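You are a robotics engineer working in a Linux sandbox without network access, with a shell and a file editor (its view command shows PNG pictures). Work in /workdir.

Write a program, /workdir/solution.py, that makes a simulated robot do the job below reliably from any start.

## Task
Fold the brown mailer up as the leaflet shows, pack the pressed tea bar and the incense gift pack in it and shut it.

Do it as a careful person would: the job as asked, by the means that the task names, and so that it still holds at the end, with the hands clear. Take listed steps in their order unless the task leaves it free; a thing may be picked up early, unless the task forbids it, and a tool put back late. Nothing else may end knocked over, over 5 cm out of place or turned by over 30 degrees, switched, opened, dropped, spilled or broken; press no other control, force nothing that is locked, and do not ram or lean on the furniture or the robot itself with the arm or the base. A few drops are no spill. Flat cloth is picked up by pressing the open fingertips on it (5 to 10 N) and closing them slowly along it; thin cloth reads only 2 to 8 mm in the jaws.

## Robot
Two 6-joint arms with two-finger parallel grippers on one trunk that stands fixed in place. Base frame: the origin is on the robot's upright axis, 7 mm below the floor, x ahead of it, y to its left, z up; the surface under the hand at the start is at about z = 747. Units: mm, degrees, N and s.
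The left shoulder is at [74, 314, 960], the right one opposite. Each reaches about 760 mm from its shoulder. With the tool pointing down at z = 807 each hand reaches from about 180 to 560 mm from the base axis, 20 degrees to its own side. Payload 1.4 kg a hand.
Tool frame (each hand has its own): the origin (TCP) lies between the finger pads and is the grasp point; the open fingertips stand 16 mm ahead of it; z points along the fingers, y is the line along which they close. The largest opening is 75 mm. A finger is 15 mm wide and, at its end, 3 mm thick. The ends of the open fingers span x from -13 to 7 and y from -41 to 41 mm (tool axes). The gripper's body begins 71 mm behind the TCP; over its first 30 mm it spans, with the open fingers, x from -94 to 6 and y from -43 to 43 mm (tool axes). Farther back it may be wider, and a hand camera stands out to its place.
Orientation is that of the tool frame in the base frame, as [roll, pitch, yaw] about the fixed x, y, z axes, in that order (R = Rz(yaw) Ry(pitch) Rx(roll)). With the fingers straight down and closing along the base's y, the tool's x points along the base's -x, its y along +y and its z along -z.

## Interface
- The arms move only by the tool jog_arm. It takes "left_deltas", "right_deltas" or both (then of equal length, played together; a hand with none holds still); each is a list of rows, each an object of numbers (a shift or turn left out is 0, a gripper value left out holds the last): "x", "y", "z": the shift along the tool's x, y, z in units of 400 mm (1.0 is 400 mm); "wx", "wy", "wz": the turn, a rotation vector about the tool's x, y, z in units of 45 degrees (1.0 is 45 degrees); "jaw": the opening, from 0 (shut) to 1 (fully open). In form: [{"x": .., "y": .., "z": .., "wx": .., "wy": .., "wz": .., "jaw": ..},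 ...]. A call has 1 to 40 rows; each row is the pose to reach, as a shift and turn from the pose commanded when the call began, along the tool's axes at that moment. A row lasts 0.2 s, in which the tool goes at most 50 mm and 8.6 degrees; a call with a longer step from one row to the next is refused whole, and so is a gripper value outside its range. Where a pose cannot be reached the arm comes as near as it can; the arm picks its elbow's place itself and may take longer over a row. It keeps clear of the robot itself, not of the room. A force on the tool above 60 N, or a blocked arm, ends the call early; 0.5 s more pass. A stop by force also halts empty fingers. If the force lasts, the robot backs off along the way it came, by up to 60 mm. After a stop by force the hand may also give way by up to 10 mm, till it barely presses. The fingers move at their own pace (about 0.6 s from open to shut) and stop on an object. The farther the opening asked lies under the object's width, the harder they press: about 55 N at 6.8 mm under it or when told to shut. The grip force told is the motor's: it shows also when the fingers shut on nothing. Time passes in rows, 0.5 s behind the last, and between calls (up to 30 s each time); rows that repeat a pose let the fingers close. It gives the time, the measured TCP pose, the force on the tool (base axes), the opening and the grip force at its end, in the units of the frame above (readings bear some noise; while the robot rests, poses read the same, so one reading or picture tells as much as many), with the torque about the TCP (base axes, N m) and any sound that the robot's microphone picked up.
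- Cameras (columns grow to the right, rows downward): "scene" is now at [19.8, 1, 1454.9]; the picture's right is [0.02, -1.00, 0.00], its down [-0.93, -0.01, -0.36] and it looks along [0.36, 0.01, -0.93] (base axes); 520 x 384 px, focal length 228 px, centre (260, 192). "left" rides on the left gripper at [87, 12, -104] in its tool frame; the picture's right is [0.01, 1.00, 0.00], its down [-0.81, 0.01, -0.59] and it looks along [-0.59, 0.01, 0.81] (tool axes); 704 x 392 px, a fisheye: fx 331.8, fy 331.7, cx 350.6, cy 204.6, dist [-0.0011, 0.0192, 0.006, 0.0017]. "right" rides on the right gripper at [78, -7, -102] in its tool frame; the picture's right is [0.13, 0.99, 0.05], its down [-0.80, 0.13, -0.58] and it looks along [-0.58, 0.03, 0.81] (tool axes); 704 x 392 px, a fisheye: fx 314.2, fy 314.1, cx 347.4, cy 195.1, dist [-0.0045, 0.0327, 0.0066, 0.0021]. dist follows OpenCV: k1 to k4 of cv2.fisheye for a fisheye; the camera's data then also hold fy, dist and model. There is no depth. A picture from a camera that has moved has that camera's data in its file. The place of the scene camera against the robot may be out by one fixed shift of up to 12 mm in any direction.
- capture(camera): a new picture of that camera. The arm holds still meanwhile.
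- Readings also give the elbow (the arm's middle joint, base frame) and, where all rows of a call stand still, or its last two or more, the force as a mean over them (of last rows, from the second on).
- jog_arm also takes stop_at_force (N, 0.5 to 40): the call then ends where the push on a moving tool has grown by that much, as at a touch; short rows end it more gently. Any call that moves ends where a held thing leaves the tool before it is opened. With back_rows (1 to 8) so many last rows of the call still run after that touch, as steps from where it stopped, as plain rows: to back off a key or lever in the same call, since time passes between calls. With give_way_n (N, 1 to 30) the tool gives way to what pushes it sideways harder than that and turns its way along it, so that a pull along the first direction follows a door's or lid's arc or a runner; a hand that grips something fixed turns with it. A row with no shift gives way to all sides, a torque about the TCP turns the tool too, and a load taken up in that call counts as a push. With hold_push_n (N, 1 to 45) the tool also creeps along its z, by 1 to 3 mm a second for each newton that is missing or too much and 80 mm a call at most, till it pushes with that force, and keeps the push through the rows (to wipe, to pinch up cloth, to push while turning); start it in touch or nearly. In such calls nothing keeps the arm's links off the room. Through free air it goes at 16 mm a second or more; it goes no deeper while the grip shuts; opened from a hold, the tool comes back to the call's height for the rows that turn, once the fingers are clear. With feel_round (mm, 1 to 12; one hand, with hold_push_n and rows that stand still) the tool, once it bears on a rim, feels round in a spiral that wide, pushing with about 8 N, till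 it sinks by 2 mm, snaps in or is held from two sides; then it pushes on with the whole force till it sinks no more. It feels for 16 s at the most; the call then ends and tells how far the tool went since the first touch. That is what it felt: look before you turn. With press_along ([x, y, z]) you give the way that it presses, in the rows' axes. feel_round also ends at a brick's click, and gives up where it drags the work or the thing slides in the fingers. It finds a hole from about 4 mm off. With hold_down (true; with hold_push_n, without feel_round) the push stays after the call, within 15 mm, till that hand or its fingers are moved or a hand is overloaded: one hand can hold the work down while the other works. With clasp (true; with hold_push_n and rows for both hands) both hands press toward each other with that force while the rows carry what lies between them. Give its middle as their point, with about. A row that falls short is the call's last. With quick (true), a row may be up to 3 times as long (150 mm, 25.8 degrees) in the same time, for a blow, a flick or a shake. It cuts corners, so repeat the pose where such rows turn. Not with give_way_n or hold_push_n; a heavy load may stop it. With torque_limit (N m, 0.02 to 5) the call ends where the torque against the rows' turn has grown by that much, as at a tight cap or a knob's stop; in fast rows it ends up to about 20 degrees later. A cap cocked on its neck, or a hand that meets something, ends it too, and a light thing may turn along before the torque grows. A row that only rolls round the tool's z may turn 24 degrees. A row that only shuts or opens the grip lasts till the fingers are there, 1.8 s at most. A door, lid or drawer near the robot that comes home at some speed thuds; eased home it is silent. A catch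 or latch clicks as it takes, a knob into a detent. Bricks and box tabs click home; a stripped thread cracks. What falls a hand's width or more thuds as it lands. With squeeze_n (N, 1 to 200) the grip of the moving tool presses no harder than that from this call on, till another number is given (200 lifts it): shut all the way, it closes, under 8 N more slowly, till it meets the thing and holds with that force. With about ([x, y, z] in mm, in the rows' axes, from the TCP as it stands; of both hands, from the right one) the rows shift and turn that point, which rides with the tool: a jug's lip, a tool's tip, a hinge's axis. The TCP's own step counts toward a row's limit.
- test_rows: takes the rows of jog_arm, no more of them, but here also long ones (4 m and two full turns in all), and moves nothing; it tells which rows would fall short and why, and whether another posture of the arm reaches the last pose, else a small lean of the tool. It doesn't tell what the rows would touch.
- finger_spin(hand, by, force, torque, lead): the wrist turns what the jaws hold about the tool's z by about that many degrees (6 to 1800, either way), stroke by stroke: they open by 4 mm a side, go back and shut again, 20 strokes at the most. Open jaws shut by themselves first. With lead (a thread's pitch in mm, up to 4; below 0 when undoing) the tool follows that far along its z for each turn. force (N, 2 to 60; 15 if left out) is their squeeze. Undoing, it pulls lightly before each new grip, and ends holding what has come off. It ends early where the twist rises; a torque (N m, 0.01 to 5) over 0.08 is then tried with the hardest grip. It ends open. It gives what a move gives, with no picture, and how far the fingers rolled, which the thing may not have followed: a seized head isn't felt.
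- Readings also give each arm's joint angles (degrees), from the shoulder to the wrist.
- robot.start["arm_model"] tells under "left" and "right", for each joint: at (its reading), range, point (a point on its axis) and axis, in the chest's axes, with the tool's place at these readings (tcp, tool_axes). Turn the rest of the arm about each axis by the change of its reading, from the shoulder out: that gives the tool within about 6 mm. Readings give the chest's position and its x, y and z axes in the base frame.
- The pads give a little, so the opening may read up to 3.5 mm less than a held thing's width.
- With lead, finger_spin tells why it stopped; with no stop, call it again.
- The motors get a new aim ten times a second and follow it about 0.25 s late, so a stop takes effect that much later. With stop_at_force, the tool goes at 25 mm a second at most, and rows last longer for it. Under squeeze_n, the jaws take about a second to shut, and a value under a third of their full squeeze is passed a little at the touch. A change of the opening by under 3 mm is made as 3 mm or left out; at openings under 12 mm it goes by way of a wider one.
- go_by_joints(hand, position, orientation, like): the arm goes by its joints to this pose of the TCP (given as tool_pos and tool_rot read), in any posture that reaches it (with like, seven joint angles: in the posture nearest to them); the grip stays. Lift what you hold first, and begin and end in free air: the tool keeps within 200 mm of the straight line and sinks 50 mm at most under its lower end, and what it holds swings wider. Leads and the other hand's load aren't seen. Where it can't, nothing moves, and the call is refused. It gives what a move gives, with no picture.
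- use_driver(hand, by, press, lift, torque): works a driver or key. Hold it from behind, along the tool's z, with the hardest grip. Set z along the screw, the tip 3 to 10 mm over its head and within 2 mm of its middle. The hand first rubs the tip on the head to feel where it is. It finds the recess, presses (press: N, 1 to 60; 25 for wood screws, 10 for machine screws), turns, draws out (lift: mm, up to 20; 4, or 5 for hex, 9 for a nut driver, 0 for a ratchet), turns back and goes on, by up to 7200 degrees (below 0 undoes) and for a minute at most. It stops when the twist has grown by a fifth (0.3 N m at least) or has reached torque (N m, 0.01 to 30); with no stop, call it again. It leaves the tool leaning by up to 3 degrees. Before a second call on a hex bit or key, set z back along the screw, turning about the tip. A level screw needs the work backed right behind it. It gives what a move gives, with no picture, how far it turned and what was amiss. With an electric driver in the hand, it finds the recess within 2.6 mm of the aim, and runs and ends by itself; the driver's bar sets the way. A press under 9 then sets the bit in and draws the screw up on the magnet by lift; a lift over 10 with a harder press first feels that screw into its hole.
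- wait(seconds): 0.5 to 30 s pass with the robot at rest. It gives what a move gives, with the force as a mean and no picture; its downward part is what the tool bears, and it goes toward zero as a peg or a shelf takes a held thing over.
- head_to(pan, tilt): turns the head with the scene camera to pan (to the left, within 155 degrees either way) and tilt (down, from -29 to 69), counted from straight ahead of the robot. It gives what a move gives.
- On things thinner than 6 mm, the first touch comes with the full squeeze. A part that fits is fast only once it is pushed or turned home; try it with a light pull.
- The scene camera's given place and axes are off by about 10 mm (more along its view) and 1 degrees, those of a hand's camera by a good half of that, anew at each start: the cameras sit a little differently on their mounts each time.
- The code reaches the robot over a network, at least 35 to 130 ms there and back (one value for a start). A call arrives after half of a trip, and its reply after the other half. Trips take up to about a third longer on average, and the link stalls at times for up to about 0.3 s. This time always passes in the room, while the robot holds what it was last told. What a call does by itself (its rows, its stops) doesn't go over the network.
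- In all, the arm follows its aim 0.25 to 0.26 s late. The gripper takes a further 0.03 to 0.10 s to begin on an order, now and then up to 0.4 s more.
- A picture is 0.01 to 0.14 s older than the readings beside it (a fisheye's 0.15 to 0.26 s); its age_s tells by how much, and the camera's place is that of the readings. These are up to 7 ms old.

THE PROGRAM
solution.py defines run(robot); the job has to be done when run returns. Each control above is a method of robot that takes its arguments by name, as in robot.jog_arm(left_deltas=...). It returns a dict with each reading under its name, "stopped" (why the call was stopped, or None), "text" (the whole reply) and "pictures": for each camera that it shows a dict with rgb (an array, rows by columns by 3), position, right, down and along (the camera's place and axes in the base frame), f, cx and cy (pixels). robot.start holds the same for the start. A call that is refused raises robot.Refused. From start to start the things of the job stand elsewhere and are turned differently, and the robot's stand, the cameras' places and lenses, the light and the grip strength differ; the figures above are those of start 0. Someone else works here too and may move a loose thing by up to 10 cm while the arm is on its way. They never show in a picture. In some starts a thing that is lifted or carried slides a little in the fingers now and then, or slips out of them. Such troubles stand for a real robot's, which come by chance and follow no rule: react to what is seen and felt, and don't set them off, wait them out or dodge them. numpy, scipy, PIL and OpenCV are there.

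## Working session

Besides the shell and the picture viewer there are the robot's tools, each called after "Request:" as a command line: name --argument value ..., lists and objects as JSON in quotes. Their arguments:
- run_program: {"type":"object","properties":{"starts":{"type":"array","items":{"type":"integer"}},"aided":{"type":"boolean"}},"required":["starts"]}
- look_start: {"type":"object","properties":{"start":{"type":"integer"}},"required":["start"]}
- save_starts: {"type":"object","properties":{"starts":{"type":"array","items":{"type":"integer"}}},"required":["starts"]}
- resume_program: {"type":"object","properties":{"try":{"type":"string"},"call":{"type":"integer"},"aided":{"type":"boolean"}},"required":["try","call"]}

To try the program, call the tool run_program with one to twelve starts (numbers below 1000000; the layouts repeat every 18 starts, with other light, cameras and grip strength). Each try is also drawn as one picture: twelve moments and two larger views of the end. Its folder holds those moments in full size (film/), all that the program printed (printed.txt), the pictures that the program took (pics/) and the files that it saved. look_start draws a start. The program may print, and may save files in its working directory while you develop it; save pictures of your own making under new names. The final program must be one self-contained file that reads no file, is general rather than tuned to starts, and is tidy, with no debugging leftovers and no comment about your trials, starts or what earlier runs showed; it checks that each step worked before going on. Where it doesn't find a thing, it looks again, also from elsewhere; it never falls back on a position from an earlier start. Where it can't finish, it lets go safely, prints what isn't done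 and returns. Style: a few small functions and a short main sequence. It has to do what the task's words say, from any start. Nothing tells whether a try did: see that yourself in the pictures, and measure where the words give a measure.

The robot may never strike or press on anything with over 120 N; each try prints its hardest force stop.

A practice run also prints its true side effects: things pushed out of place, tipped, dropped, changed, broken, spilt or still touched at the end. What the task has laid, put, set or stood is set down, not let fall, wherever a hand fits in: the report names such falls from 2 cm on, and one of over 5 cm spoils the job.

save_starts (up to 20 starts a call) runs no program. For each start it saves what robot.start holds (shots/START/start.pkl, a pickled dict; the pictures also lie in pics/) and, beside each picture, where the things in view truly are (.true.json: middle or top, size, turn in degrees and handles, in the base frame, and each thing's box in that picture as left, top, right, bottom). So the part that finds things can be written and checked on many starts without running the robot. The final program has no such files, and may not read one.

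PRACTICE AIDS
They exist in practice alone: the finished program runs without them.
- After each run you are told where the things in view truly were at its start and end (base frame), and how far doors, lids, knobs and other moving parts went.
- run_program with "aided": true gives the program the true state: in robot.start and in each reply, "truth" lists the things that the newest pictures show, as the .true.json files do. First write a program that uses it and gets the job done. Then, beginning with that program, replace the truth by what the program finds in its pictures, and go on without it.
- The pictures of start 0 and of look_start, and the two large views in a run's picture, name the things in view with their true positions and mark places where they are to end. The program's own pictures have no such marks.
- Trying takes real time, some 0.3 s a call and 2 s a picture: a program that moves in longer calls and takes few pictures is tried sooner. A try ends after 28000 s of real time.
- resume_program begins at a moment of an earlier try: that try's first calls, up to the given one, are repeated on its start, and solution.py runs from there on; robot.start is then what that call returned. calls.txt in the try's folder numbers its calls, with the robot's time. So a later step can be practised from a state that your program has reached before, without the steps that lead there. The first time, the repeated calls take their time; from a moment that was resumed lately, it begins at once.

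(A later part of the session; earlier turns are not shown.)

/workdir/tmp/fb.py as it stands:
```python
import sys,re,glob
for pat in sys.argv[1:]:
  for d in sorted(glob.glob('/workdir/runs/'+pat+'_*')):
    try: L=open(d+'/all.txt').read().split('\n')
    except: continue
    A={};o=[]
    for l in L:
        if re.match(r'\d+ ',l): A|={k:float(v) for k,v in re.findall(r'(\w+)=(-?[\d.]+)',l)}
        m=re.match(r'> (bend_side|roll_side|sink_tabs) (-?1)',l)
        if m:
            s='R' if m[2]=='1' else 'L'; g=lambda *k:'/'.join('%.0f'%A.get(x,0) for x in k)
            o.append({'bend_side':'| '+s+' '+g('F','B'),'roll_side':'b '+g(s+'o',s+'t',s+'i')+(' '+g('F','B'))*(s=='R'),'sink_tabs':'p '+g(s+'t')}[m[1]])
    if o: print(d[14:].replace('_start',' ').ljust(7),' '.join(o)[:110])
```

Request:
run_program --starts '[97,40,6,10,107,39,12,15,110,111]' --aided true

```text
start 97: the program ran to its end; ended at 1551 s after 699 calls; force stops 0; side effects: none; picture: runs/084_start97/film.png
truly, at the start (base frame, mm): brown mailer middle [358.0, -38.0, 736.0], turned -77.0 degrees; pressed tea bar middle [445.0, -325.0, 742.0], turned -177.0 degrees; brown mailer inside top [362.0, -37.0, 737.0], turned -77.0 degrees; incense gift pack middle [237.0, 241.0, 743.0], turned -143.0 degrees; brown mailer right inner wall middle [401.0, -227.0, 736.0], turned to 0.0 degrees (shut 90.0, open 0.0); brown mailer right wall top middle [394.0, -195.0, 736.0], turned to 0.0 degrees (shut 90.0, open 0.0); brown mailer right outer wall middle [386.0, -163.0, 736.0], turned to -0.0 degrees (shut 90.0, open 0.0); brown mailer right front ear middle [304.0, -172.0, 736.0], turned to -0.0 degrees (shut 90.0, open 0.0); brown mailer left wall top middle [322.0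, 119.0, 736.0], turned to 0.0 degrees (shut 90.0, open 0.0); brown mailer left inner wall middle [315.0, 150.0, 736.0], turned to 0.0 degrees (shut 90.0, open 0.0); brown mailer left outer wall middle [329.0, 87.0, 736.0], turned to -0.0 degrees (shut 90.0, open 0.0); brown mailer left front ear middle [251.0, 59.0, 736.0], turned to -0.0 degrees (shut 90.0, open 0.0); brown mailer left back ear middle [411.0, 96.0, 736.0], turned to 0.0 degrees (shut 90.0, open 0.0); brown mailer right back ear middle [464.0, -136.0, 736.0], turned to 0.0 degrees (shut 90.0, open 0.0); brown mailer front wall middle [277.0, -57.0, 736.0], turned to 0.0 degrees (shut 90.0, open 0.0); brown mailer left lid wing middle [495.0, 104.0, 736.0], turned to 0.0 degrees (shut 90.0, open 0.0)
truly, at the end (base frame, mm): brown mailer right wall top middle [382.0, -106.0, 795.0], turned to 90.7 degrees (shut 90.0, open 0.0); brown mailer right outer wall middle [381.0, -110.0, 766.0], turned to 89.5 degrees (shut 90.0, open 0.0); brown mailer right inner wall middle [382.0, -103.0, 766.0], turned to 88.6 degrees (shut 90.0, open 0.0); brown mailer right lid wing middle [383.0, -98.0, 771.0], turned to 90.2 degrees (shut 90.0, open 0.0); brown mailer left wall top middle [395.0, 83.0, 795.0], turned to 95.0 degrees (shut 90.0, open 0.0); brown mailer left outer wall middle [396.0, 87.0, 766.0], turned to 89.6 degrees (shut 90.0, open 0.0); brown mailer left inner wall middle [395.0, 80.0, 765.0], turned to 85.4 degrees (shut 90.0, open 0.0); brown mailer left lid wing middle [396.0, 75.0, 771.0], turned to 90.7 degrees (shut 90.0, open 0.0); brown mailer lid middle [389.0, -12.0, 793.0], turned to 91.3 degrees (shut 90.0, open 0.0)
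truly, parts that move: brown mailer right inner wall turns from 90 (shut) to 0 (open) degrees: 0 at the start, 0 to 111.8 on the way, 88.6 at the end; brown mailer right wall top turns from 90 (shut) to 0 (open) degrees: 0 at the start, 0 to 91.9 on the way, 90.7 at the end; brown mailer right outer wall turns from 90 (shut) to 0 (open) degrees: -0 at the start, -0 to 92.5 on the way, 89.5 at the end; brown mailer right front ear turns from 90 (shut) to 0 (open) degrees: -0 at the start, -11 to 146.8 on the way, 89.5 at the end; brown mailer left wall top turns from 90 (shut) to 0 (open) degrees: 0 at the start, 0 to 99.3 on the way, 95 at the end; brown mailer left inner wall turns from 90 (shut) to 0 (open) degrees: 0 at the start, 0 to 110.8 on the way, 85.4 at the end; brown mailer left outer wall turns from 90 (shut) to 0 (open) degrees: -0 at the start, -0 to 90.6 on the way, 89.6 at the end; brown mailer left front ear turns from 90 (shut) to 0 (open) degrees: -0 at the start, -11 to 160.3 on the way, 89.7 at the end

start 40: the program ran to its end; ended at 1520 s after 683 calls; force stops 0; side effects: none; picture: runs/084_start40/film.png
truly, at the start (base frame, mm): brown mailer middle [379.0, 63.0, 745.0], turned -4.0 degrees; pressed tea bar middle [388.0, -111.0, 751.0], turned -11.0 degrees; brown mailer inside top [379.0, 67.0, 746.0], turned -4.0 degrees; incense gift pack middle [397.0, 395.0, 751.0], turned 4.0 degrees; brown mailer left lid wing middle [283.0, 236.0, 745.0], turned to 0.0 degrees (shut 90.0, open 0.0); brown mailer lid middle [391.0, 228.0, 745.0], turned to -0.0 degrees (shut 90.0, open 0.0); brown mailer left back ear middle [267.0, 153.0, 745.0], turned to 0.0 degrees (shut 90.0, open 0.0); brown mailer back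 wall middle [385.0, 146.0, 745.0], turned to -0.0 degrees (shut 90.0, open 0.0); brown mailer tuck flap middle [396.0, 306.0, 745.0], turned to -0.0 degrees (shut 90.0, open 0.0); brown mailer left outer wall middle [252.0, 72.0, 745.0], turned to -0.0 degrees (shut 90.0, open 0.0); brown mailer right lid wing middle [499.0, 221.0, 745.0], turned to 0.0 degrees (shut 90.0, open 0.0); brown mailer left wall top middle [219.0, 74.0, 745.0], turned to -0.0 degrees (shut 90.0, open 0.0); brown mailer right back ear middle [503.0, 136.0, 745.0], turned to 0.0 degrees (shut 90.0, open 0.0); brown mailer left inner wall middle [187.0, 77.0, 745.0], turned to -0.0 degrees (shut 90.0, open 0.0); brown mailer left front ear middle [255.0, -11.0, 745.0], turned to -0.0 degrees (shut 90.0, open 0.0); brown mailer front wall middle [373.0, -20.0, 745.0], turned to 0.0 degrees (shut 90.0, open 0.0)
truly, at the end (base frame, mm): brown mailer right wall top middle [392.0, -105.0, 803.0], turned to 92.1 degrees (shut 90.0, open 0.0); brown mailer right outer wall middle [392.0, -108.0, 774.0], turned to 89.5 degrees (shut 90.0, open 0.0); brown mailer right inner wall middle [392.0, -101.0, 774.0], turned to 87.2 degrees (shut 90.0, open 0.0); brown mailer right lid wing middle [393.0, -97.0, 780.0], turned to 89.0 degrees (shut 90.0, open 0.0); brown mailer left wall top middle [398.0, 85.0, 804.0], turned to 91.6 degrees (shut 90.0, open 0.0); brown mailer left outer wall middle [398.0, 89.0, 774.0], turned to 89.5 degrees (shut 90.0, open 0.0); brown mailer left inner wall middle [397.0, 82.0, 774.0], turned to 87.7 degrees (shut 90.0, open 0.0); brown mailer left lid wing middle [398.0, 78.0, 780.0], turned to 89.0 degrees (shut 90.0, open 0.0); brown mailer front wall middle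 [340.0, -8.0, 774.0], turned to 89.2 degrees (shut 90.0, open 0.0); brown mailer lid middle [395.0, -10.0, 801.0], turned to 91.3 degrees (shut 90.0, open 0.0)
truly, parts that move: brown mailer left lid wing turns from 90 (shut) to 0 (open) degrees: 0 at the start, -7.8 to 148.8 on the way, 89 at the end; brown mailer lid turns from 90 (shut) to 0 (open) degrees: -0 at the start, -6.7 to 91.3 on the way, 91.3 at the end; brown mailer left back ear turns from 90 (shut) to 0 (open) degrees: 0 at the start, 0 to 140.9 on the way, 89.5 at the end; brown mailer back wall turns from 90 (shut) to 0 (open) degrees: -0 at the start, -0.1 to 124.9 on the way, 91.2 at the end; brown mailer tuck flap turns from 90 (shut) to 0 (open) degrees: -0 at the start, -0 to 122 on the way, 88.3 at the end; brown mailer left outer wall turns from 90 (shut) to 0 (open) degrees: -0 at the start, -0 to 90.6 on the way, 89.5 at the end; brown mailer right lid wing turns from 90 (shut) to 0 (open) degrees: 0 at the start, 0 to 146.8 on the way, 89 at the end; brown mailer left wall top turns from 90 (shut) to 0 (open) degrees: -0 at the start, -0 to 99.5 on the way, 91.6 at the end

start 6: the program ran to its end; ended at 1457 s after 653 calls; force stops 0; side effects: none; picture: runs/084_start6/film.png
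truly, at the start (base frame, mm): brown mailer middle [414.0, -38.0, 744.0], turned 109.0 degrees; pressed tea bar middle [328.0, -416.0, 751.0], turned 93.0 degrees; brown mailer inside top [411.0, -40.0, 745.0], turned 109.0 degrees; incense gift pack middle [479.0, 216.0, 751.0], turned -154.0 degrees; brown mailer left lid wing middle [293.0, -195.0, 744.0], turned to 0.0 degrees (shut 90.0, open 0.0); brown mailer left back ear middle [375.0, -177.0, 744.0], turned to 0.0 degrees (shut 90.0, open 0.0); brown mailer lid middle [258.0, -92.0, 744.0], turned to -0.0 degrees (shut 90.0, open 0.0); brown mailer left wall top middle [467.0, -191.0, 744.0], turned to 0.0 degrees (shut 90.0, open 0.0); brown mailer left outer wall middle [456.0, -159.0, 744.0], turned to -0.0 degrees (shut 90.0, open 0.0); brown mailer left inner wall middle [477.0, -221.0, 744.0], turned to 0.0 degrees (shut 90.0, open 0.0); brown mailer back wall middle [335.0, -66.0, 744.0], turned to -0.0 degrees (shut 90.0, open 0.0); brown mailer tuck flap middle [184.0, -118.0, 744.0], turned to -0.0 degrees (shut 90.0, open 0.0); brown mailer left front ear middle [531.0, -124.0, 744.0], turned to -0.0 degrees (shut 90.0, open 0.0); leaflet middle [637.0, -280.0, 875.0], turned -114.0 degrees; brown mailer right lid wing middle [222.0, 10.0, 744.0], turned to 0.0 degrees (shut 90.0, open 0.0); brown mailer right back ear middle [298.0, 47.0, 744.0], turned to 0.0 degrees (shut 90.0, open 0.0)
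truly, at the end (base frame, mm): brown mailer left wall top middle [385.0, 105.0, 803.0], turned to 93.4 degrees (shut 90.0, open 0.0); brown mailer right wall top middle [373.0, -85.0, 803.0], turned to 90.4 degrees (shut 90.0, open 0.0); brown mailer left outer wall middle [385.0, 108.0, 774.0], turned to 89.6 degrees (shut 90.0, open 0.0); brown mailer left inner wall middle [385.0, 102.0, 774.0], turned to 86.7 degrees (shut 90.0, open 0.0); brown mailer left lid wing middle [385.0, 98.0, 779.0], turned to 88.1 degrees (shut 90.0, open 0.0); brown mailer right outer wall middle [373.0, -88.0, 774.0], turned to 89.5 degrees (shut 90.0, open 0.0); brown mailer right inner wall middle [373.0, -81.0, 774.0], turned to 88.9 degrees (shut 90.0, open 0.0); leaflet middle [637.0, -280.0, 875.0], turned -114.0 degrees; brown mailer front wall middle [325.0, 13.0, 773.0], turned to 89.2 degrees (shut 90.0, open 0.0); brown mailer lid middle [379.0, 10.0, 801.0], turned to 91.3 degrees (shut 90.0, open 0.0)
truly, parts that move: brown mailer left lid wing turns from 90 (shut) to 0 (open) degrees: 0 at the start, -8.8 to 147.1 on the way, 88.1 at the end; brown mailer left back ear turns from 90 (shut) to 0 (open) degrees: 0 at the start, 0 to 143.6 on the way, 89.5 at the end; brown mailer lid turns from 90 (shut) to 0 (open) degrees: -0 at the start, -6.4 to 91.3 on the way, 91.3 at the end; brown mailer left wall top turns from 90 (shut) to 0 (open) degrees: 0 at the start, 0 to 99.1 on the way, 93.4 at the end; brown mailer left outer wall turns from 90 (shut) to 0 (open) degrees: -0 at the start, -0 to 90.7 on the way, 89.6 at the end; brown mailer left inner wall turns from 90 (shut) to 0 (open) degrees: 0 at the start, 0 to 111.2 on the way, 86.7 at the end; brown mailer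 back wall turns from 90 (shut) to 0 (open) degrees: -0 at the start, -0 to 133.8 on the way, 91.2 at the end; brown mailer tuck flap turns from 90 (shut) to 0 (open) degrees: -0 at the start, -0 to 120.6 on the way, 88.3 at the end

start 10: the program ran to its end; ended at 1460 s after 673 calls; force stops 0; side effects: none; picture: runs/084_start10/film.png
truly, at the start (base frame, mm): brown mailer middle [409.0, -34.0, 750.0], turned -145.0 degrees; pressed tea bar middle [349.0, 276.0, 757.0], turned 57.0 degrees; brown mailer inside top [411.0, -37.0, 751.0], turned -145.0 degrees; incense gift pack middle [490.0, -360.0, 757.0], turned 176.0 degrees; brown mailer right front ear middle [265.0, -34.0, 750.0], turned to -0.0 degrees (shut 90.0, open 0.0); brown mailer front wall middle [361.0, 34.0, 750.0], turned to 0.0 degrees (shut 90.0, open 0.0); brown mailer right outer wall middle [304.0, -107.0, 750.0], turned to -0.0 degrees (shut 90.0, open 0.0); brown mailer right wall top middle [277.0, -126.0, 750.0], turned to 0.0 degrees (shut 90.0, open 0.0); brown mailer right inner wall middle [251.0, -144.0, 750.0], turned to 0.0 degrees (shut 90.0, open 0.0); brown mailer right back ear middle [359.0, -169.0, 750.0], turned to 0.0 degrees (shut 90.0, open 0.0); brown mailer left front ear middle [459.0, 101.0, 750.0], turned to -0.0 degrees (shut 90.0, open 0.0); brown mailer right lid wing middle [415.0, -232.0, 750.0], turned to 0.0 degrees (shut 90.0, open 0.0); brown mailer back wall middle [457.0, -102.0, 750.0], turned to -0.0 degrees (shut 90.0, open 0.0); brown mailer left outer wall middle [514.0, 39.0, 750.0], turned to -0.0 degrees (shut 90.0, open 0.0); brown mailer lid middle [504.0, -170.0, 750.0], turned to -0.0 degrees (shut 90.0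, open 0.0); brown mailer left wall top middle [541.0, 58.0, 750.0], turned to 0.0 degrees (shut 90.0, open 0.0)
truly, at the end (base frame, mm): brown mailer right wall top middle [382.0, -97.0, 809.0], turned to 91.0 degrees (shut 90.0, open 0.0); brown mailer right outer wall middle [382.0, -100.0, 780.0], turned to 89.5 degrees (shut 90.0, open 0.0); brown mailer right inner wall middle [383.0, -93.0, 780.0], turned to 88.3 degrees (shut 90.0, open 0.0); brown mailer right lid wing middle [383.0, -88.0, 785.0], turned to 91.6 degrees (shut 90.0, open 0.0); brown mailer left wall top middle [387.0, 94.0, 809.0], turned to 92.9 degrees (shut 90.0, open 0.0); brown mailer left outer wall middle [387.0, 97.0, 780.0], turned to 89.5 degrees (shut 90.0, open 0.0); brown mailer left inner wall middle [387.0, 90.0, 779.0], turned to 86.4 degrees (shut 90.0, open 0.0); brown mailer left lid wing middle [388.0, 85.0, 785.0], turned to 89.6 degrees (shut 90.0, open 0.0); brown mailer front wall middle [330.0, 0.0, 779.0], turned to 89.2 degrees (shut 90.0, open 0.0); brown mailer lid middle [385.0, -2.0, 807.0], turned to 91.3 degrees (shut 90.0, open 0.0)
truly, parts that move: brown mailer right front ear turns from 90 (shut) to 0 (open) degrees: -0 at the start, -8.7 to 148.6 on the way, 89.5 at the end; brown mailer front wall turns from 90 (shut) to 0 (open) degrees: 0 at the start, 0 to 140.6 on the way, 89.2 at the end; brown mailer right outer wall turns from 90 (shut) to 0 (open) degrees: -0 at the start, -0 to 93.4 on the way, 89.5 at the end; brown mailer right wall top turns from 90 (shut) to 0 (open) degrees: 0 at the start, 0 to 92.6 on the way, 91 at the end; brown mailer right inner wall turns from 90 (shut) to 0 (open) degrees: 0 at the start, 0 to 110.1 on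 the way, 88.3 at the end; brown mailer right back ear turns from 90 (shut) to 0 (open) degrees: 0 at the start, 0 to 143 on the way, 89.5 at the end; brown mailer left front ear turns from 90 (shut) to 0 (open) degrees: -0 at the start, -8.7 to 159.9 on the way, 89.6 at the end; brown mailer right lid wing turns from 90 (shut) to 0 (open) degrees: 0 at the start, 0 to 153.3 on the way, 91.6 at the end

start 107: the program ran to its end; ended at 1472 s after 654 calls; force stops 0; side effects: none; picture: runs/084_start107/film.png
truly, at the start (base frame, mm): brown mailer middle [395.0, 37.0, 735.0], turned -88.0 degrees; pressed tea bar middle [402.0, 321.0, 743.0], turned -76.0 degrees; brown mailer inside top [399.0, 37.0, 736.0], turned -88.0 degrees; incense gift pack middle [464.0, -356.0, 742.0], turned -45.0 degrees; brown mailer right inner wall middle [402.0, -156.0, 735.0], turned to 0.0 degrees (shut 90.0, open 0.0); brown mailer right wall top middle [401.0, -124.0, 735.0], turned to 0.0 degrees (shut 90.0, open 0.0); brown mailer right outer wall middle [400.0, -91.0, 735.0], turned to -0.0 degrees (shut 90.0, open 0.0); brown mailer right front ear middle [317.0, -84.0, 735.0], turned to -0.0 degrees (shut 90.0, open 0.0); brown mailer left front ear middle [309.0, 153.0, 735.0], turned to -0.0 degrees (shut 90.0, open 0.0); brown mailer left outer wall middle [391.0, 165.0, 735.0], turned to -0.0 degrees (shut 90.0, open 0.0); brown mailer left wall top middle [390.0, 198.0, 735.0], turned to 0.0 degrees (shut 90.0, open 0.0); brown mailer front wall middle [312.0, 34.0, 735.0], turned to 0.0 degrees (shut 90.0, open 0.0); brown mailer right back ear middle [482.0, -79.0, 735.0], turned to 0.0 degrees (shut 90.0, open 0.0); brown mailer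 left inner wall middle [388.0, 230.0, 735.0], turned to 0.0 degrees (shut 90.0, open 0.0); brown mailer left back ear middle [473.0, 158.0, 735.0], turned to 0.0 degrees (shut 90.0, open 0.0); brown mailer back wall middle [479.0, 40.0, 735.0], turned to -0.0 degrees (shut 90.0, open 0.0)
truly, at the end (base frame, mm): brown mailer right wall top middle [406.0, -98.0, 794.0], turned to 90.3 degrees (shut 90.0, open 0.0); brown mailer left wall top middle [412.0, 92.0, 794.0], turned to 92.9 degrees (shut 90.0, open 0.0); brown mailer right outer wall middle [406.0, -101.0, 765.0], turned to 89.5 degrees (shut 90.0, open 0.0); brown mailer right inner wall middle [406.0, -94.0, 765.0], turned to 89.0 degrees (shut 90.0, open 0.0); brown mailer right lid wing middle [407.0, -90.0, 770.0], turned to 89.0 degrees (shut 90.0, open 0.0); brown mailer left outer wall middle [412.0, 96.0, 765.0], turned to 89.5 degrees (shut 90.0, open 0.0); brown mailer left inner wall middle [412.0, 89.0, 765.0], turned to 86.4 degrees (shut 90.0, open 0.0); brown mailer left lid wing middle [413.0, 84.0, 770.0], turned to 89.1 degrees (shut 90.0, open 0.0)
truly, parts that move: brown mailer right inner wall turns from 90 (shut) to 0 (open) degrees: 0 at the start, 0 to 113.8 on the way, 89 at the end; brown mailer right wall top turns from 90 (shut) to 0 (open) degrees: 0 at the start, 0 to 99.3 on the way, 90.3 at the end; brown mailer right outer wall turns from 90 (shut) to 0 (open) degrees: -0 at the start, -0 to 93.7 on the way, 89.5 at the end; brown mailer right front ear turns from 90 (shut) to 0 (open) degrees: -0 at the start, -5.1 to 150.3 on the way, 89.5 at the end; brown mailer left front ear turns from 90 (shut) to 0 (open) degrees: -0 at the start, -5.1 to 157.4 on the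 way, 89.6 at the end; brown mailer left outer wall turns from 90 (shut) to 0 (open) degrees: -0 at the start, -0 to 90.7 on the way, 89.5 at the end; brown mailer left wall top turns from 90 (shut) to 0 (open) degrees: 0 at the start, 0 to 99.3 on the way, 92.9 at the end; brown mailer front wall turns from 90 (shut) to 0 (open) degrees: 0 at the start, 0 to 138.3 on the way, 89.2 at the end

start 39: the program ran to its end; ended at 1543 s after 687 calls; force stops 0; side effects: none; picture: runs/084_start39/film.png
truly, at the start (base frame, mm): brown mailer middle [305.0, -127.0, 742.0], turned -110.0 degrees; pressed tea bar middle [335.0, -452.0, 749.0], turned -140.0 degrees; brown mailer inside top [309.0, -129.0, 744.0], turned -110.0 degrees; incense gift pack middle [317.0, 190.0, 750.0], turned 128.0 degrees; brown mailer left front ear middle [267.0, 12.0, 742.0], turned to -0.0 degrees (shut 90.0, open 0.0); brown mailer right wall top middle [251.0, -279.0, 742.0], turned to 0.0 degrees (shut 90.0, open 0.0); brown mailer right inner wall middle [240.0, -309.0, 742.0], turned to 0.0 degrees (shut 90.0, open 0.0); brown mailer right outer wall middle [262.0, -248.0, 742.0], turned to -0.0 degrees (shut 90.0, open 0.0); brown mailer right back ear middle [343.0, -267.0, 742.0], turned to 0.0 degrees (shut 90.0, open 0.0); brown mailer left outer wall middle [348.0, -7.0, 742.0], turned to -0.0 degrees (shut 90.0, open 0.0); brown mailer left wall top middle [359.0, 24.0, 742.0], turned to 0.0 degrees (shut 90.0, open 0.0); brown mailer left inner wall middle [370.0, 55.0, 742.0], turned to 0.0 degrees (shut 90.0, open 0.0); brown mailer right front ear middle [188.0, -211.0, 742.0], turned to -0.0 degrees (shut 90.0, open 0.0); brown mailer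 front wall middle [227.0, -99.0, 742.0], turned to 0.0 degrees (shut 90.0, open 0.0); brown mailer right lid wing middle [425.0, -285.0, 742.0], turned to 0.0 degrees (shut 90.0, open 0.0); brown mailer left back ear middle [422.0, -43.0, 742.0], turned to 0.0 degrees (shut 90.0, open 0.0)
truly, at the end (base frame, mm): brown mailer right wall top middle [403.0, -101.0, 801.0], turned to 91.7 degrees (shut 90.0, open 0.0); brown mailer left wall top middle [405.0, 89.0, 801.0], turned to 93.9 degrees (shut 90.0, open 0.0); brown mailer right outer wall middle [403.0, -105.0, 772.0], turned to 89.5 degrees (shut 90.0, open 0.0); brown mailer right inner wall middle [403.0, -98.0, 772.0], turned to 87.6 degrees (shut 90.0, open 0.0); brown mailer right lid wing middle [404.0, -94.0, 777.0], turned to 89.0 degrees (shut 90.0, open 0.0); brown mailer left outer wall middle [405.0, 92.0, 772.0], turned to 89.6 degrees (shut 90.0, open 0.0); brown mailer left inner wall middle [405.0, 85.0, 772.0], turned to 85.5 degrees (shut 90.0, open 0.0); brown mailer left lid wing middle [406.0, 81.0, 777.0], turned to 88.9 degrees (shut 90.0, open 0.0)
truly, parts that move: brown mailer left front ear turns from 90 (shut) to 0 (open) degrees: -0 at the start, -8.9 to 160.6 on the way, 89.7 at the end; brown mailer right wall top turns from 90 (shut) to 0 (open) degrees: 0 at the start, 0 to 94 on the way, 91.7 at the end; brown mailer right inner wall turns from 90 (shut) to 0 (open) degrees: 0 at the start, 0 to 109.3 on the way, 87.6 at the end; brown mailer right outer wall turns from 90 (shut) to 0 (open) degrees: -0 at the start, -0 to 92 on the way, 89.5 at the end; brown mailer right back ear turns from 90 (shut) to 0 (open) degrees: 0 at the start, -0.4 to 145 on the way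, 89.5 at the end; brown mailer left outer wall turns from 90 (shut) to 0 (open) degrees: -0 at the start, -0 to 90.6 on the way, 89.6 at the end; brown mailer left wall top turns from 90 (shut) to 0 (open) degrees: 0 at the start, 0 to 99.1 on the way, 93.9 at the end; brown mailer left inner wall turns from 90 (shut) to 0 (open) degrees: 0 at the start, 0 to 110.8 on the way, 85.5 at the end

start 12: the program ran to its end; ended at 1525 s after 693 calls; force stops 0; side effects: none; picture: runs/084_start12/film.png
truly, at the start (base frame, mm): brown mailer middle [407.0, -257.0, 749.0], turned 19.0 degrees; pressed tea bar middle [368.0, -503.0, 757.0], turned 9.0 degrees; brown mailer inside top [406.0, -253.0, 751.0], turned 19.0 degrees; incense gift pack middle [320.0, 243.0, 756.0], turned 13.0 degrees; brown mailer left wall top middle [255.0, -308.0, 749.0], turned to 0.0 degrees (shut 90.0, open 0.0); brown mailer left inner wall middle [224.0, -318.0, 749.0], turned to 0.0 degrees (shut 90.0, open 0.0); brown mailer left outer wall middle [286.0, -297.0, 749.0], turned to -0.0 degrees (shut 90.0, open 0.0); brown mailer left front ear middle [321.0, -372.0, 749.0], turned to -0.0 degrees (shut 90.0, open 0.0); brown mailer left back ear middle [269.0, -217.0, 749.0], turned to 0.0 degrees (shut 90.0, open 0.0); brown mailer front wall middle [434.0, -335.0, 749.0], turned to 0.0 degrees (shut 90.0, open 0.0); brown mailer back wall middle [381.0, -177.0, 749.0], turned to -0.0 degrees (shut 90.0, open 0.0); brown mailer left lid wing middle [252.0, -134.0, 749.0], turned to 0.0 degrees (shut 90.0, open 0.0); brown mailer lid middle [355.0, -100.0, 749.0], turned to -0.0 degrees (shut 90.0, open 0.0); brown mailer right front ear middle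 [546.0, -297.0, 749.0], turned to -0.0 degrees (shut 90.0, open 0.0); brown mailer right outer wall middle [529.0, -216.0, 749.0], turned to -0.0 degrees (shut 90.0, open 0.0); brown mailer right back ear middle [494.0, -141.0, 749.0], turned to 0.0 degrees (shut 90.0, open 0.0)
truly, at the end (base frame, mm): brown mailer left wall top middle [399.0, 97.0, 808.0], turned to 91.1 degrees (shut 90.0, open 0.0); brown mailer right wall top middle [393.0, -93.0, 809.0], turned to 90.2 degrees (shut 90.0, open 0.0); brown mailer left outer wall middle [399.0, 101.0, 779.0], turned to 89.5 degrees (shut 90.0, open 0.0); brown mailer right outer wall middle [393.0, -96.0, 779.0], turned to 89.5 degrees (shut 90.0, open 0.0); brown mailer left inner wall middle [399.0, 93.0, 779.0], turned to 88.2 degrees (shut 90.0, open 0.0); brown mailer right inner wall middle [393.0, -89.0, 779.0], turned to 89.1 degrees (shut 90.0, open 0.0); brown mailer right lid wing middle [394.0, -85.0, 785.0], turned to 89.0 degrees (shut 90.0, open 0.0); brown mailer front wall middle [342.0, 4.0, 779.0], turned to 89.3 degrees (shut 90.0, open 0.0)
truly, parts that move: brown mailer left wall top turns from 90 (shut) to 0 (open) degrees: 0 at the start, 0 to 99.2 on the way, 91.1 at the end; brown mailer left inner wall turns from 90 (shut) to 0 (open) degrees: 0 at the start, 0 to 109.9 on the way, 88.2 at the end; brown mailer left outer wall turns from 90 (shut) to 0 (open) degrees: -0 at the start, -0 to 90.6 on the way, 89.5 at the end; brown mailer left front ear turns from 90 (shut) to 0 (open) degrees: -0 at the start, -5.1 to 157 on the way, 89.5 at the end; brown mailer left back ear turns from 90 (shut) to 0 (open) degrees: 0 at the start, -1.2 to 142.3 on the way, 89.8 at the end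; brown mailer front wall turns from 90 (shut) to 0 (open) degrees: 0 at the start, 0 to 138.4 on the way, 89.3 at the end; brown mailer back wall turns from 90 (shut) to 0 (open) degrees: -0 at the start, -0 to 135.2 on the way, 91.1 at the end; brown mailer left lid wing turns from 90 (shut) to 0 (open) degrees: 0 at the start, -6 to 146.6 on the way, 89 at the end

start 15: the program ran to its end; ended at 697 s after 312 calls; force stops 0; side effects: none; picture: runs/084_start15/film.png
truly, at the start (base frame, mm): brown mailer middle [311.0, -31.0, 749.0], turned -88.0 degrees; pressed tea bar middle [225.0, 351.0, 756.0], turned -180.0 degrees; brown mailer inside top [315.0, -31.0, 750.0], turned -88.0 degrees; incense gift pack middle [577.0, -173.0, 756.0], turned 33.0 degrees; brown mailer left inner wall middle [303.0, 162.0, 749.0], turned to 0.0 degrees (shut 90.0, open 0.0); brown mailer left wall top middle [304.0, 130.0, 749.0], turned to 0.0 degrees (shut 90.0, open 0.0); brown mailer left outer wall middle [306.0, 97.0, 749.0], turned to -0.0 degrees (shut 90.0, open 0.0); brown mailer left back ear middle [388.0, 91.0, 749.0], turned to 0.0 degrees (shut 90.0, open 0.0); brown mailer left front ear middle [224.0, 84.0, 749.0], turned to -0.0 degrees (shut 90.0, open 0.0); brown mailer left lid wing middle [472.0, 84.0, 749.0], turned to 0.0 degrees (shut 90.0, open 0.0); brown mailer right inner wall middle [318.0, -224.0, 749.0], turned to 0.0 degrees (shut 90.0, open 0.0); brown mailer back wall middle [394.0, -28.0, 749.0], turned to -0.0 degrees (shut 90.0, open 0.0); brown mailer lid middle [476.0, -24.0, 749.0], turned to -0.0 degrees (shut 90.0, open 0.0); brown mailer right wall top middle [317.0, -192.0, 749.0], turned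 to 0.0 degrees (shut 90.0, open 0.0); brown mailer front wall middle [228.0, -34.0, 749.0], turned to 0.0 degrees (shut 90.0, open 0.0); brown mailer right outer wall middle [316.0, -159.0, 749.0], turned to -0.0 degrees (shut 90.0, open 0.0)
truly, at the end (base frame, mm): brown mailer middle [413.0, -53.0, 793.0], turned -4.0 degrees; pressed tea bar middle [225.0, 351.0, 756.0], turned -180.0 degrees; brown mailer inside top [413.0, -49.0, 791.0], turned -4.0 degrees; incense gift pack middle [396.0, -410.0, 756.0], turned 0.0 degrees; brown mailer tuck flap middle [430.0, 166.0, 759.0], turned to 22.6 degrees (shut 90.0, open 0.0); brown mailer front wall middle [412.0, -64.0, 858.0], turned to 79.9 degrees (shut 90.0, open 0.0); brown mailer right front ear middle [530.0, -74.0, 858.0], turned to -0.9 degrees (shut 90.0, open 0.0); brown mailer lid middle [424.0, 90.0, 749.0], turned to 0.5 degrees (shut 90.0, open 0.0); leaflet middle [705.0, 215.0, 880.0], turned -79.0 degrees; brown mailer left front ear middle [294.0, -56.0, 858.0], turned to -0.9 degrees (shut 90.0, open 0.0); brown mailer left lid wing middle [316.0, 99.0, 749.0], turned to 0.4 degrees (shut 90.0, open 0.0); brown mailer right outer wall middle [541.0, -62.0, 793.0], turned to 0.4 degrees (shut 90.0, open 0.0); brown mailer right lid wing middle [532.0, 82.0, 749.0], turned to 0.2 degrees (shut 90.0, open 0.0); brown mailer right inner wall middle [606.0, -67.0, 794.0], turned to 0.2 degrees (shut 90.0, open 0.0); brown mailer left outer wall middle [285.0, -43.0, 793.0], turned to 0.0 degrees (shut 90.0, open 0.0); brown mailer left wall top middle [253.0, -40.0, 793.0], turned to 0.0 degrees (shut 90.0, open 0.0)
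truly, parts that move: brown mailer left inner wall turns from 90 (shut) to 0 (open) degrees: 0 at the start, 0 to 0 on the way, -0 at the end; brown mailer left wall top turns from 90 (shut) to 0 (open) degrees: 0 at the start, 0 to 0.1 on the way, 0 at the end; brown mailer left outer wall turns from 90 (shut) to 0 (open) degrees: -0 at the start, -0.3 to 0.1 on the way, 0 at the end; brown mailer left back ear turns from 90 (shut) to 0 (open) degrees: 0 at the start, 0 to 0.1 on the way, 0.1 at the end; brown mailer left front ear turns from 90 (shut) to 0 (open) degrees: -0 at the start, -1 to -0 on the way, -0.9 at the end; brown mailer left lid wing turns from 90 (shut) to 0 (open) degrees: 0 at the start, 0 to 0.4 on the way, 0.4 at the end; brown mailer right inner wall turns from 90 (shut) to 0 (open) degrees: 0 at the start, 0 to 0.2 on the way, 0.2 at the end; brown mailer back wall turns from 90 (shut) to 0 (open) degrees: -0 at the start, -0 to 102.9 on the way, 53.9 at the end

start 110: the program ran to its end; ended at 1405 s after 655 calls; force stops 0; side effects: none; picture: runs/084_start110/film.png
truly, at the start (base frame, mm): brown mailer middle [444.0, -54.0, 750.0], turned -170.0 degrees; pressed tea bar middle [344.0, 205.0, 757.0], turned -137.0 degrees; brown mailer inside top [444.0, -58.0, 751.0], turned -170.0 degrees; incense gift pack middle [316.0, -364.0, 757.0], turned -124.0 degrees; brown mailer right front ear middle [313.0, 8.0, 750.0], turned to -0.0 degrees (shut 90.0, open 0.0); brown mailer front wall middle [430.0, 29.0, 750.0], turned to 0.0 degrees (shut 90.0, open 0.0); brown mailer right outer wall middle [317.0, -75.0, 750.0], turned to -0.0 degrees (shut 90.0, open 0.0); brown mailer right wall top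 middle [285.0, -80.0, 750.0], turned to 0.0 degrees (shut 90.0, open 0.0); brown mailer right inner wall middle [253.0, -86.0, 750.0], turned to 0.0 degrees (shut 90.0, open 0.0); brown mailer left front ear middle [547.0, 47.0, 750.0], turned to -0.0 degrees (shut 90.0, open 0.0); brown mailer right back ear middle [340.0, -154.0, 750.0], turned to 0.0 degrees (shut 90.0, open 0.0); brown mailer back wall middle [458.0, -136.0, 750.0], turned to -0.0 degrees (shut 90.0, open 0.0); brown mailer left outer wall middle [570.0, -32.0, 750.0], turned to -0.0 degrees (shut 90.0, open 0.0); brown mailer left wall top middle [602.0, -27.0, 750.0], turned to 0.0 degrees (shut 90.0, open 0.0); brown mailer right lid wing middle [364.0, -235.0, 750.0], turned to 0.0 degrees (shut 90.0, open 0.0); brown mailer left back ear middle [574.0, -115.0, 750.0], turned to 0.0 degrees (shut 90.0, open 0.0)
truly, at the end (base frame, mm): brown mailer right wall top middle [386.0, -99.0, 809.0], turned to 90.3 degrees (shut 90.0, open 0.0); brown mailer left wall top middle [397.0, 91.0, 809.0], turned to 94.9 degrees (shut 90.0, open 0.0); brown mailer right outer wall middle [386.0, -102.0, 780.0], turned to 89.5 degrees (shut 90.0, open 0.0); brown mailer left outer wall middle [398.0, 94.0, 780.0], turned to 89.6 degrees (shut 90.0, open 0.0); brown mailer right inner wall middle [387.0, -95.0, 780.0], turned to 89.0 degrees (shut 90.0, open 0.0); brown mailer right lid wing middle [388.0, -91.0, 785.0], turned to 89.0 degrees (shut 90.0, open 0.0); brown mailer left inner wall middle [397.0, 88.0, 779.0], turned to 85.4 degrees (shut 90.0, open 0.0); brown mailer left lid wing middle [398.0, 82.0, 785.0], turned to 90.5 degrees (shut 90.0, open 0.0); brown mailer front wall middle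 [338.0, -1.0, 779.0], turned to 89.2 degrees (shut 90.0, open 0.0)
truly, parts that move: brown mailer right front ear turns from 90 (shut) to 0 (open) degrees: -0 at the start, -5.9 to 146.8 on the way, 89.5 at the end; brown mailer front wall turns from 90 (shut) to 0 (open) degrees: 0 at the start, 0 to 138.8 on the way, 89.2 at the end; brown mailer right outer wall turns from 90 (shut) to 0 (open) degrees: -0 at the start, -0 to 93.2 on the way, 89.5 at the end; brown mailer right wall top turns from 90 (shut) to 0 (open) degrees: 0 at the start, 0 to 96.2 on the way, 90.3 at the end; brown mailer right inner wall turns from 90 (shut) to 0 (open) degrees: 0 at the start, 0 to 106.8 on the way, 89 at the end; brown mailer left front ear turns from 90 (shut) to 0 (open) degrees: -0 at the start, -5.9 to 156.8 on the way, 89.5 at the end; brown mailer right back ear turns from 90 (shut) to 0 (open) degrees: 0 at the start, 0 to 141.2 on the way, 89.5 at the end; brown mailer back wall turns from 90 (shut) to 0 (open) degrees: -0 at the start, -0 to 129.7 on the way, 91.2 at the end

start 111: the program ran to its end; ended at 1523 s after 694 calls; force stops 0; side effects: none; picture: runs/084_start111/film.png
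truly, at the start (base frame, mm): brown mailer middle [305.0, -127.0, 742.0], turned -110.0 degrees; pressed tea bar middle [335.0, -452.0, 749.0], turned -140.0 degrees; brown mailer inside top [309.0, -129.0, 744.0], turned -110.0 degrees; incense gift pack middle [317.0, 190.0, 750.0], turned 128.0 degrees; brown mailer left front ear middle [267.0, 12.0, 742.0], turned to -0.0 degrees (shut 90.0, open 0.0); brown mailer left outer wall middle [348.0, -7.0, 742.0], turned to -0.0 degrees (shut 90.0, open 0.0); brown mailer right back ear middle [343.0, -267.0, 742.0], turned to 0.0 degrees (shut 90.0, open 0.0); brown mailer left wall top middle [359.0, 24.0, 742.0], turned to 0.0 degrees (shut 90.0, open 0.0); brown mailer right lid wing middle [425.0, -285.0, 742.0], turned to 0.0 degrees (shut 90.0, open 0.0); brown mailer front wall middle [227.0, -99.0, 742.0], turned to 0.0 degrees (shut 90.0, open 0.0); brown mailer right inner wall middle [240.0, -309.0, 742.0], turned to 0.0 degrees (shut 90.0, open 0.0); brown mailer right wall top middle [251.0, -279.0, 742.0], turned to 0.0 degrees (shut 90.0, open 0.0); brown mailer left inner wall middle [370.0, 55.0, 742.0], turned to 0.0 degrees (shut 90.0, open 0.0); brown mailer right outer wall middle [262.0, -248.0, 742.0], turned to -0.0 degrees (shut 90.0, open 0.0); brown mailer left back ear middle [422.0, -43.0, 742.0], turned to 0.0 degrees (shut 90.0, open 0.0); brown mailer back wall middle [384.0, -155.0, 742.0], turned to -0.0 degrees (shut 90.0, open 0.0)
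truly, at the end (base frame, mm): brown mailer right wall top middle [392.0, -101.0, 801.0], turned to 91.2 degrees (shut 90.0, open 0.0); brown mailer left wall top middle [396.0, 89.0, 801.0], turned to 93.6 degrees (shut 90.0, open 0.0); brown mailer right outer wall middle [392.0, -104.0, 772.0], turned to 89.5 degrees (shut 90.0, open 0.0); brown mailer right inner wall middle [392.0, -97.0, 772.0], turned to 88.2 degrees (shut 90.0, open 0.0); brown mailer right lid wing middle [393.0, -93.0, 777.0], turned to 89.0 degrees (shut 90.0, open 0.0); brown mailer left outer wall middle [396.0, 93.0, 772.0], turned to 89.6 degrees (shut 90.0, open 0.0); brown mailer left inner wall middle [396.0, 86.0, 772.0], turned to 86.1 degrees (shut 90.0, open 0.0); brown mailer left lid wing middle [396.0, 82.0, 777.0], turned to 88.5 degrees (shut 90.0, open 0.0)
truly, parts that move: brown mailer left front ear turns from 90 (shut) to 0 (open) degrees: -0 at the start, -5.9 to 156.7 on the way, 89.6 at the end; brown mailer left outer wall turns from 90 (shut) to 0 (open) degrees: -0 at the start, -0 to 90.5 on the way, 89.6 at the end; brown mailer right back ear turns from 90 (shut) to 0 (open) degrees: 0 at the start, 0 to 140.2 on the way, 90 at the end; brown mailer left wall top turns from 90 (shut) to 0 (open) degrees: 0 at the start, 0 to 99.5 on the way, 93.6 at the end; brown mailer right lid wing turns from 90 (shut) to 0 (open) degrees: 0 at the start, 0 to 145 on the way, 89 at the end; brown mailer front wall turns from 90 (shut) to 0 (open) degrees: 0 at the start, 0 to 138.8 on the way, 89.4 at the end; brown mailer right inner wall turns from 90 (shut) to 0 (open) degrees: 0 at the start, 0 to 109.8 on the way, 88.2 at the end; brown mailer right wall top turns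 from 90 (shut) to 0 (open) degrees: 0 at the start, 0 to 98.5 on the way, 91.2 at the end
```

```bash
cd /workdir && ./oe 084 | cut -c1-150; python3 tmp/fb.py 084; grep -h "MISHAP" runs/084_*/out.txt | cut -c1-120 | sort | uniq -c; ./oo 084_start15 | tail -32 | cut -c1-180
```

```text
runs/084_start10 packed at [14.1 19.5 0. ] packed at [-16.3 -14.1 0. ]
END 673 | true F=89 B=91 Lid=91 Tk=88 Rfe=90 Rbe=90 Ro=90 Rt=91 Ri=88 Rw=92 Lfe=90 Lbe=90 Lo=90 Lt=93 Li=86 Lw=90
runs/084_start107 packed at [17.2 22. 0. ] packed at [-17. -13. 0.]
END 654 | true F=89 B=91 Lid=91 Tk=88 Rfe=90 Rbe=90 Ro=90 Rt=90 Ri=89 Rw=89 Lfe=90 Lbe=90 Lo=90 Lt=93 Li=86 Lw=89
runs/084_start110 packed at [16.6 26.6 0. ] packed at [-17. -13.8 0. ]
END 655 | true F=89 B=91 Lid=91 Tk=88 Rfe=90 Rbe=90 Ro=90 Rt=90 Ri=89 Rw=89 Lfe=90 Lbe=90 Lo=90 Lt=95 Li=85 Lw=90
runs/084_start111 packed at [-18.7 27.1 0. ] packed at [ 12.7 -13.7 0. ]
END 694 | true F=89 B=91 Lid=91 Tk=88 Rfe=90 Rbe=90 Ro=90 Rt=91 Ri=88 Rw=89 Lfe=90 Lbe=90 Lo=90 Lt=94 Li=86 Lw=88
runs/084_start12 packed at [-12.8 25.6 0. ] packed at [ 19.5 -14.8 0. ]
END 693 | true F=89 B=91 Lid=91 Tk=88 Rfe=90 Rbe=90 Ro=90 Rt=90 Ri=89 Rw=89 Lfe=90 Lbe=90 Lo=90 Lt=91 Li=88 Lw=89
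runs/084_start15
  NO ESTIMATE 304 82
  NO ESTIMATE 308 85
  NO ESTIMATE 312 88
    raise Trouble('the mailer cannot be made out')
<run_path>.Trouble: the mailer cannot be made out
END 312 | true F=80 B=54 Tk=23
runs/084_start39 packed at [-18. 22.4 0. ] packed at [ 10.7 -13.1 0. ]
END 687 | true F=89 B=91 Lid=91 Tk=88 Rfe=90 Rbe=90 Ro=90 Rt=92 Ri=88 Rw=89 Lfe=90 Lbe=90 Lo=90 Lt=94 Li=86 Lw=89
runs/084_start40 packed at [-18.7 17.8 0. ] packed at [ 18.3 -14.1 0. ]
END 683 | true F=89 B=91 Lid=91 Tk=88 Rfe=90 Rbe=90 Ro=90 Rt=92 Ri=87 Rw=89 Lfe=90 Lbe=90 Lo=90 Lt=92 Li=88 Lw=89
runs/084_start6 packed at [-24.4 21.4 0. ] packed at [ 16.8 -14.8 0. ]
END 653 | true F=89 B=91 Lid=91 Tk=88 Rfe=90 Rbe=90 Ro=90 Rt=90 Ri=89 Rw=89 Lfe=90 Lbe=90 Lo=90 Lt=93 Li=87 Lw=88
runs/084_start97 packed at [-18.9 26.4 0. ] packed at [ 18.1 -12.2 0. ]
END 699 | true F=89 B=91 Lid=91 Tk=88 Rfe=90 Rbe=90 Ro=90 Rt=91 Ri=89 Rw=90 Lfe=90 Lbe=90 Lo=90 Lt=95 Li=85 Lw=91
084 10  b 52/1/2 88/83 p 77 b 50/1/1 p 73
084 107 b 52/1/1 88/86 p 76 b 50/1/1 p 74
084 110 b 52/1/1 88/84 p 73 b 50/1/1 p 69
084 111 b 51/1/1 89/85 p 75 b 50/1/1 p 72
084 12  b 51/1/1 88/82 p 78 b 50/1/2 p 75
084 39  b 51/1/1 92/82 p 74 b 49/1/1 p 73
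084 40  b 52/1/1 90/82 p 74 b 50/1/1 p 73
084 6   b 52/1/1 88/89 p 71 b 50/1/1 p 74
084 97  b 52/1/1 89/82 p 70 b 50/1/1 p 74
> overfold_front @203  look 224 p66 (747, [0, 0, 0]) [376.6 -19.3] -0 err [-8.4 -1.3] -0.4 | F=80
> raise_back @225  glance 377 [-1.2 5.1 0. ] -0.3 ('Tk', 4, 3)
 glance 394 [-0.6 2.8 0. ] -0.3 ('Tk', 11, 10)
 glance 398 [-0.6 1.5 0. ] -0.3 ('Tk', 19, 19)
 look 280 p78 (531, [0, 1068, 0]) [375.1 -15.7] -1 err [-8.9 0.3] 0.2 | F=77 B=55 Tk=23
> overfold_back @280  NO ESTIMATE 304 82
 NO ESTIMATE 308 85
 NO ESTIMATE 312 88
Traceback (most recent call last):
 File "solution.py", line 2052, in run
 trial(c)
 ~~~~~^^^
 File "solution.py", line 2099, in trial
 steps(c); c.park(); c.wait(20); snap(c,'s')
 ~~~~~^^^
 File "solution.py", line 2093, in steps
 say('==', name, 't', c.reply['clock']); step(c)
 ~~~~^^^
 File "solution.py", line 1846, in fold_front_and_back
 fold(cell, overfold_back, {'front': 86, 'back': 79}, sideways, slack=7)
 ~~~~^^^^^^^^^^^^^^^^^^^^^^^^^^^^^^^^^^^^^^^^^^^^^^^^^^^^^^^^^^^^^^^^^^^
 File "solution.py", line 1832, in fold
 cell.look(expected)
 ~~~~~~~~~^^^^^^^^^^
 File "solution.py", line 2066, in look
 try: _look(c, expected); report(c)
 ~~~~~^^^^^^^^^^^^^
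 File "solution.py", line 1010, in look
 raise Trouble('the mailer cannot be made out')
<run_path>.Trouble: the mailer cannot be made out

END 312 | true F=80 B=54 Tk=23
```

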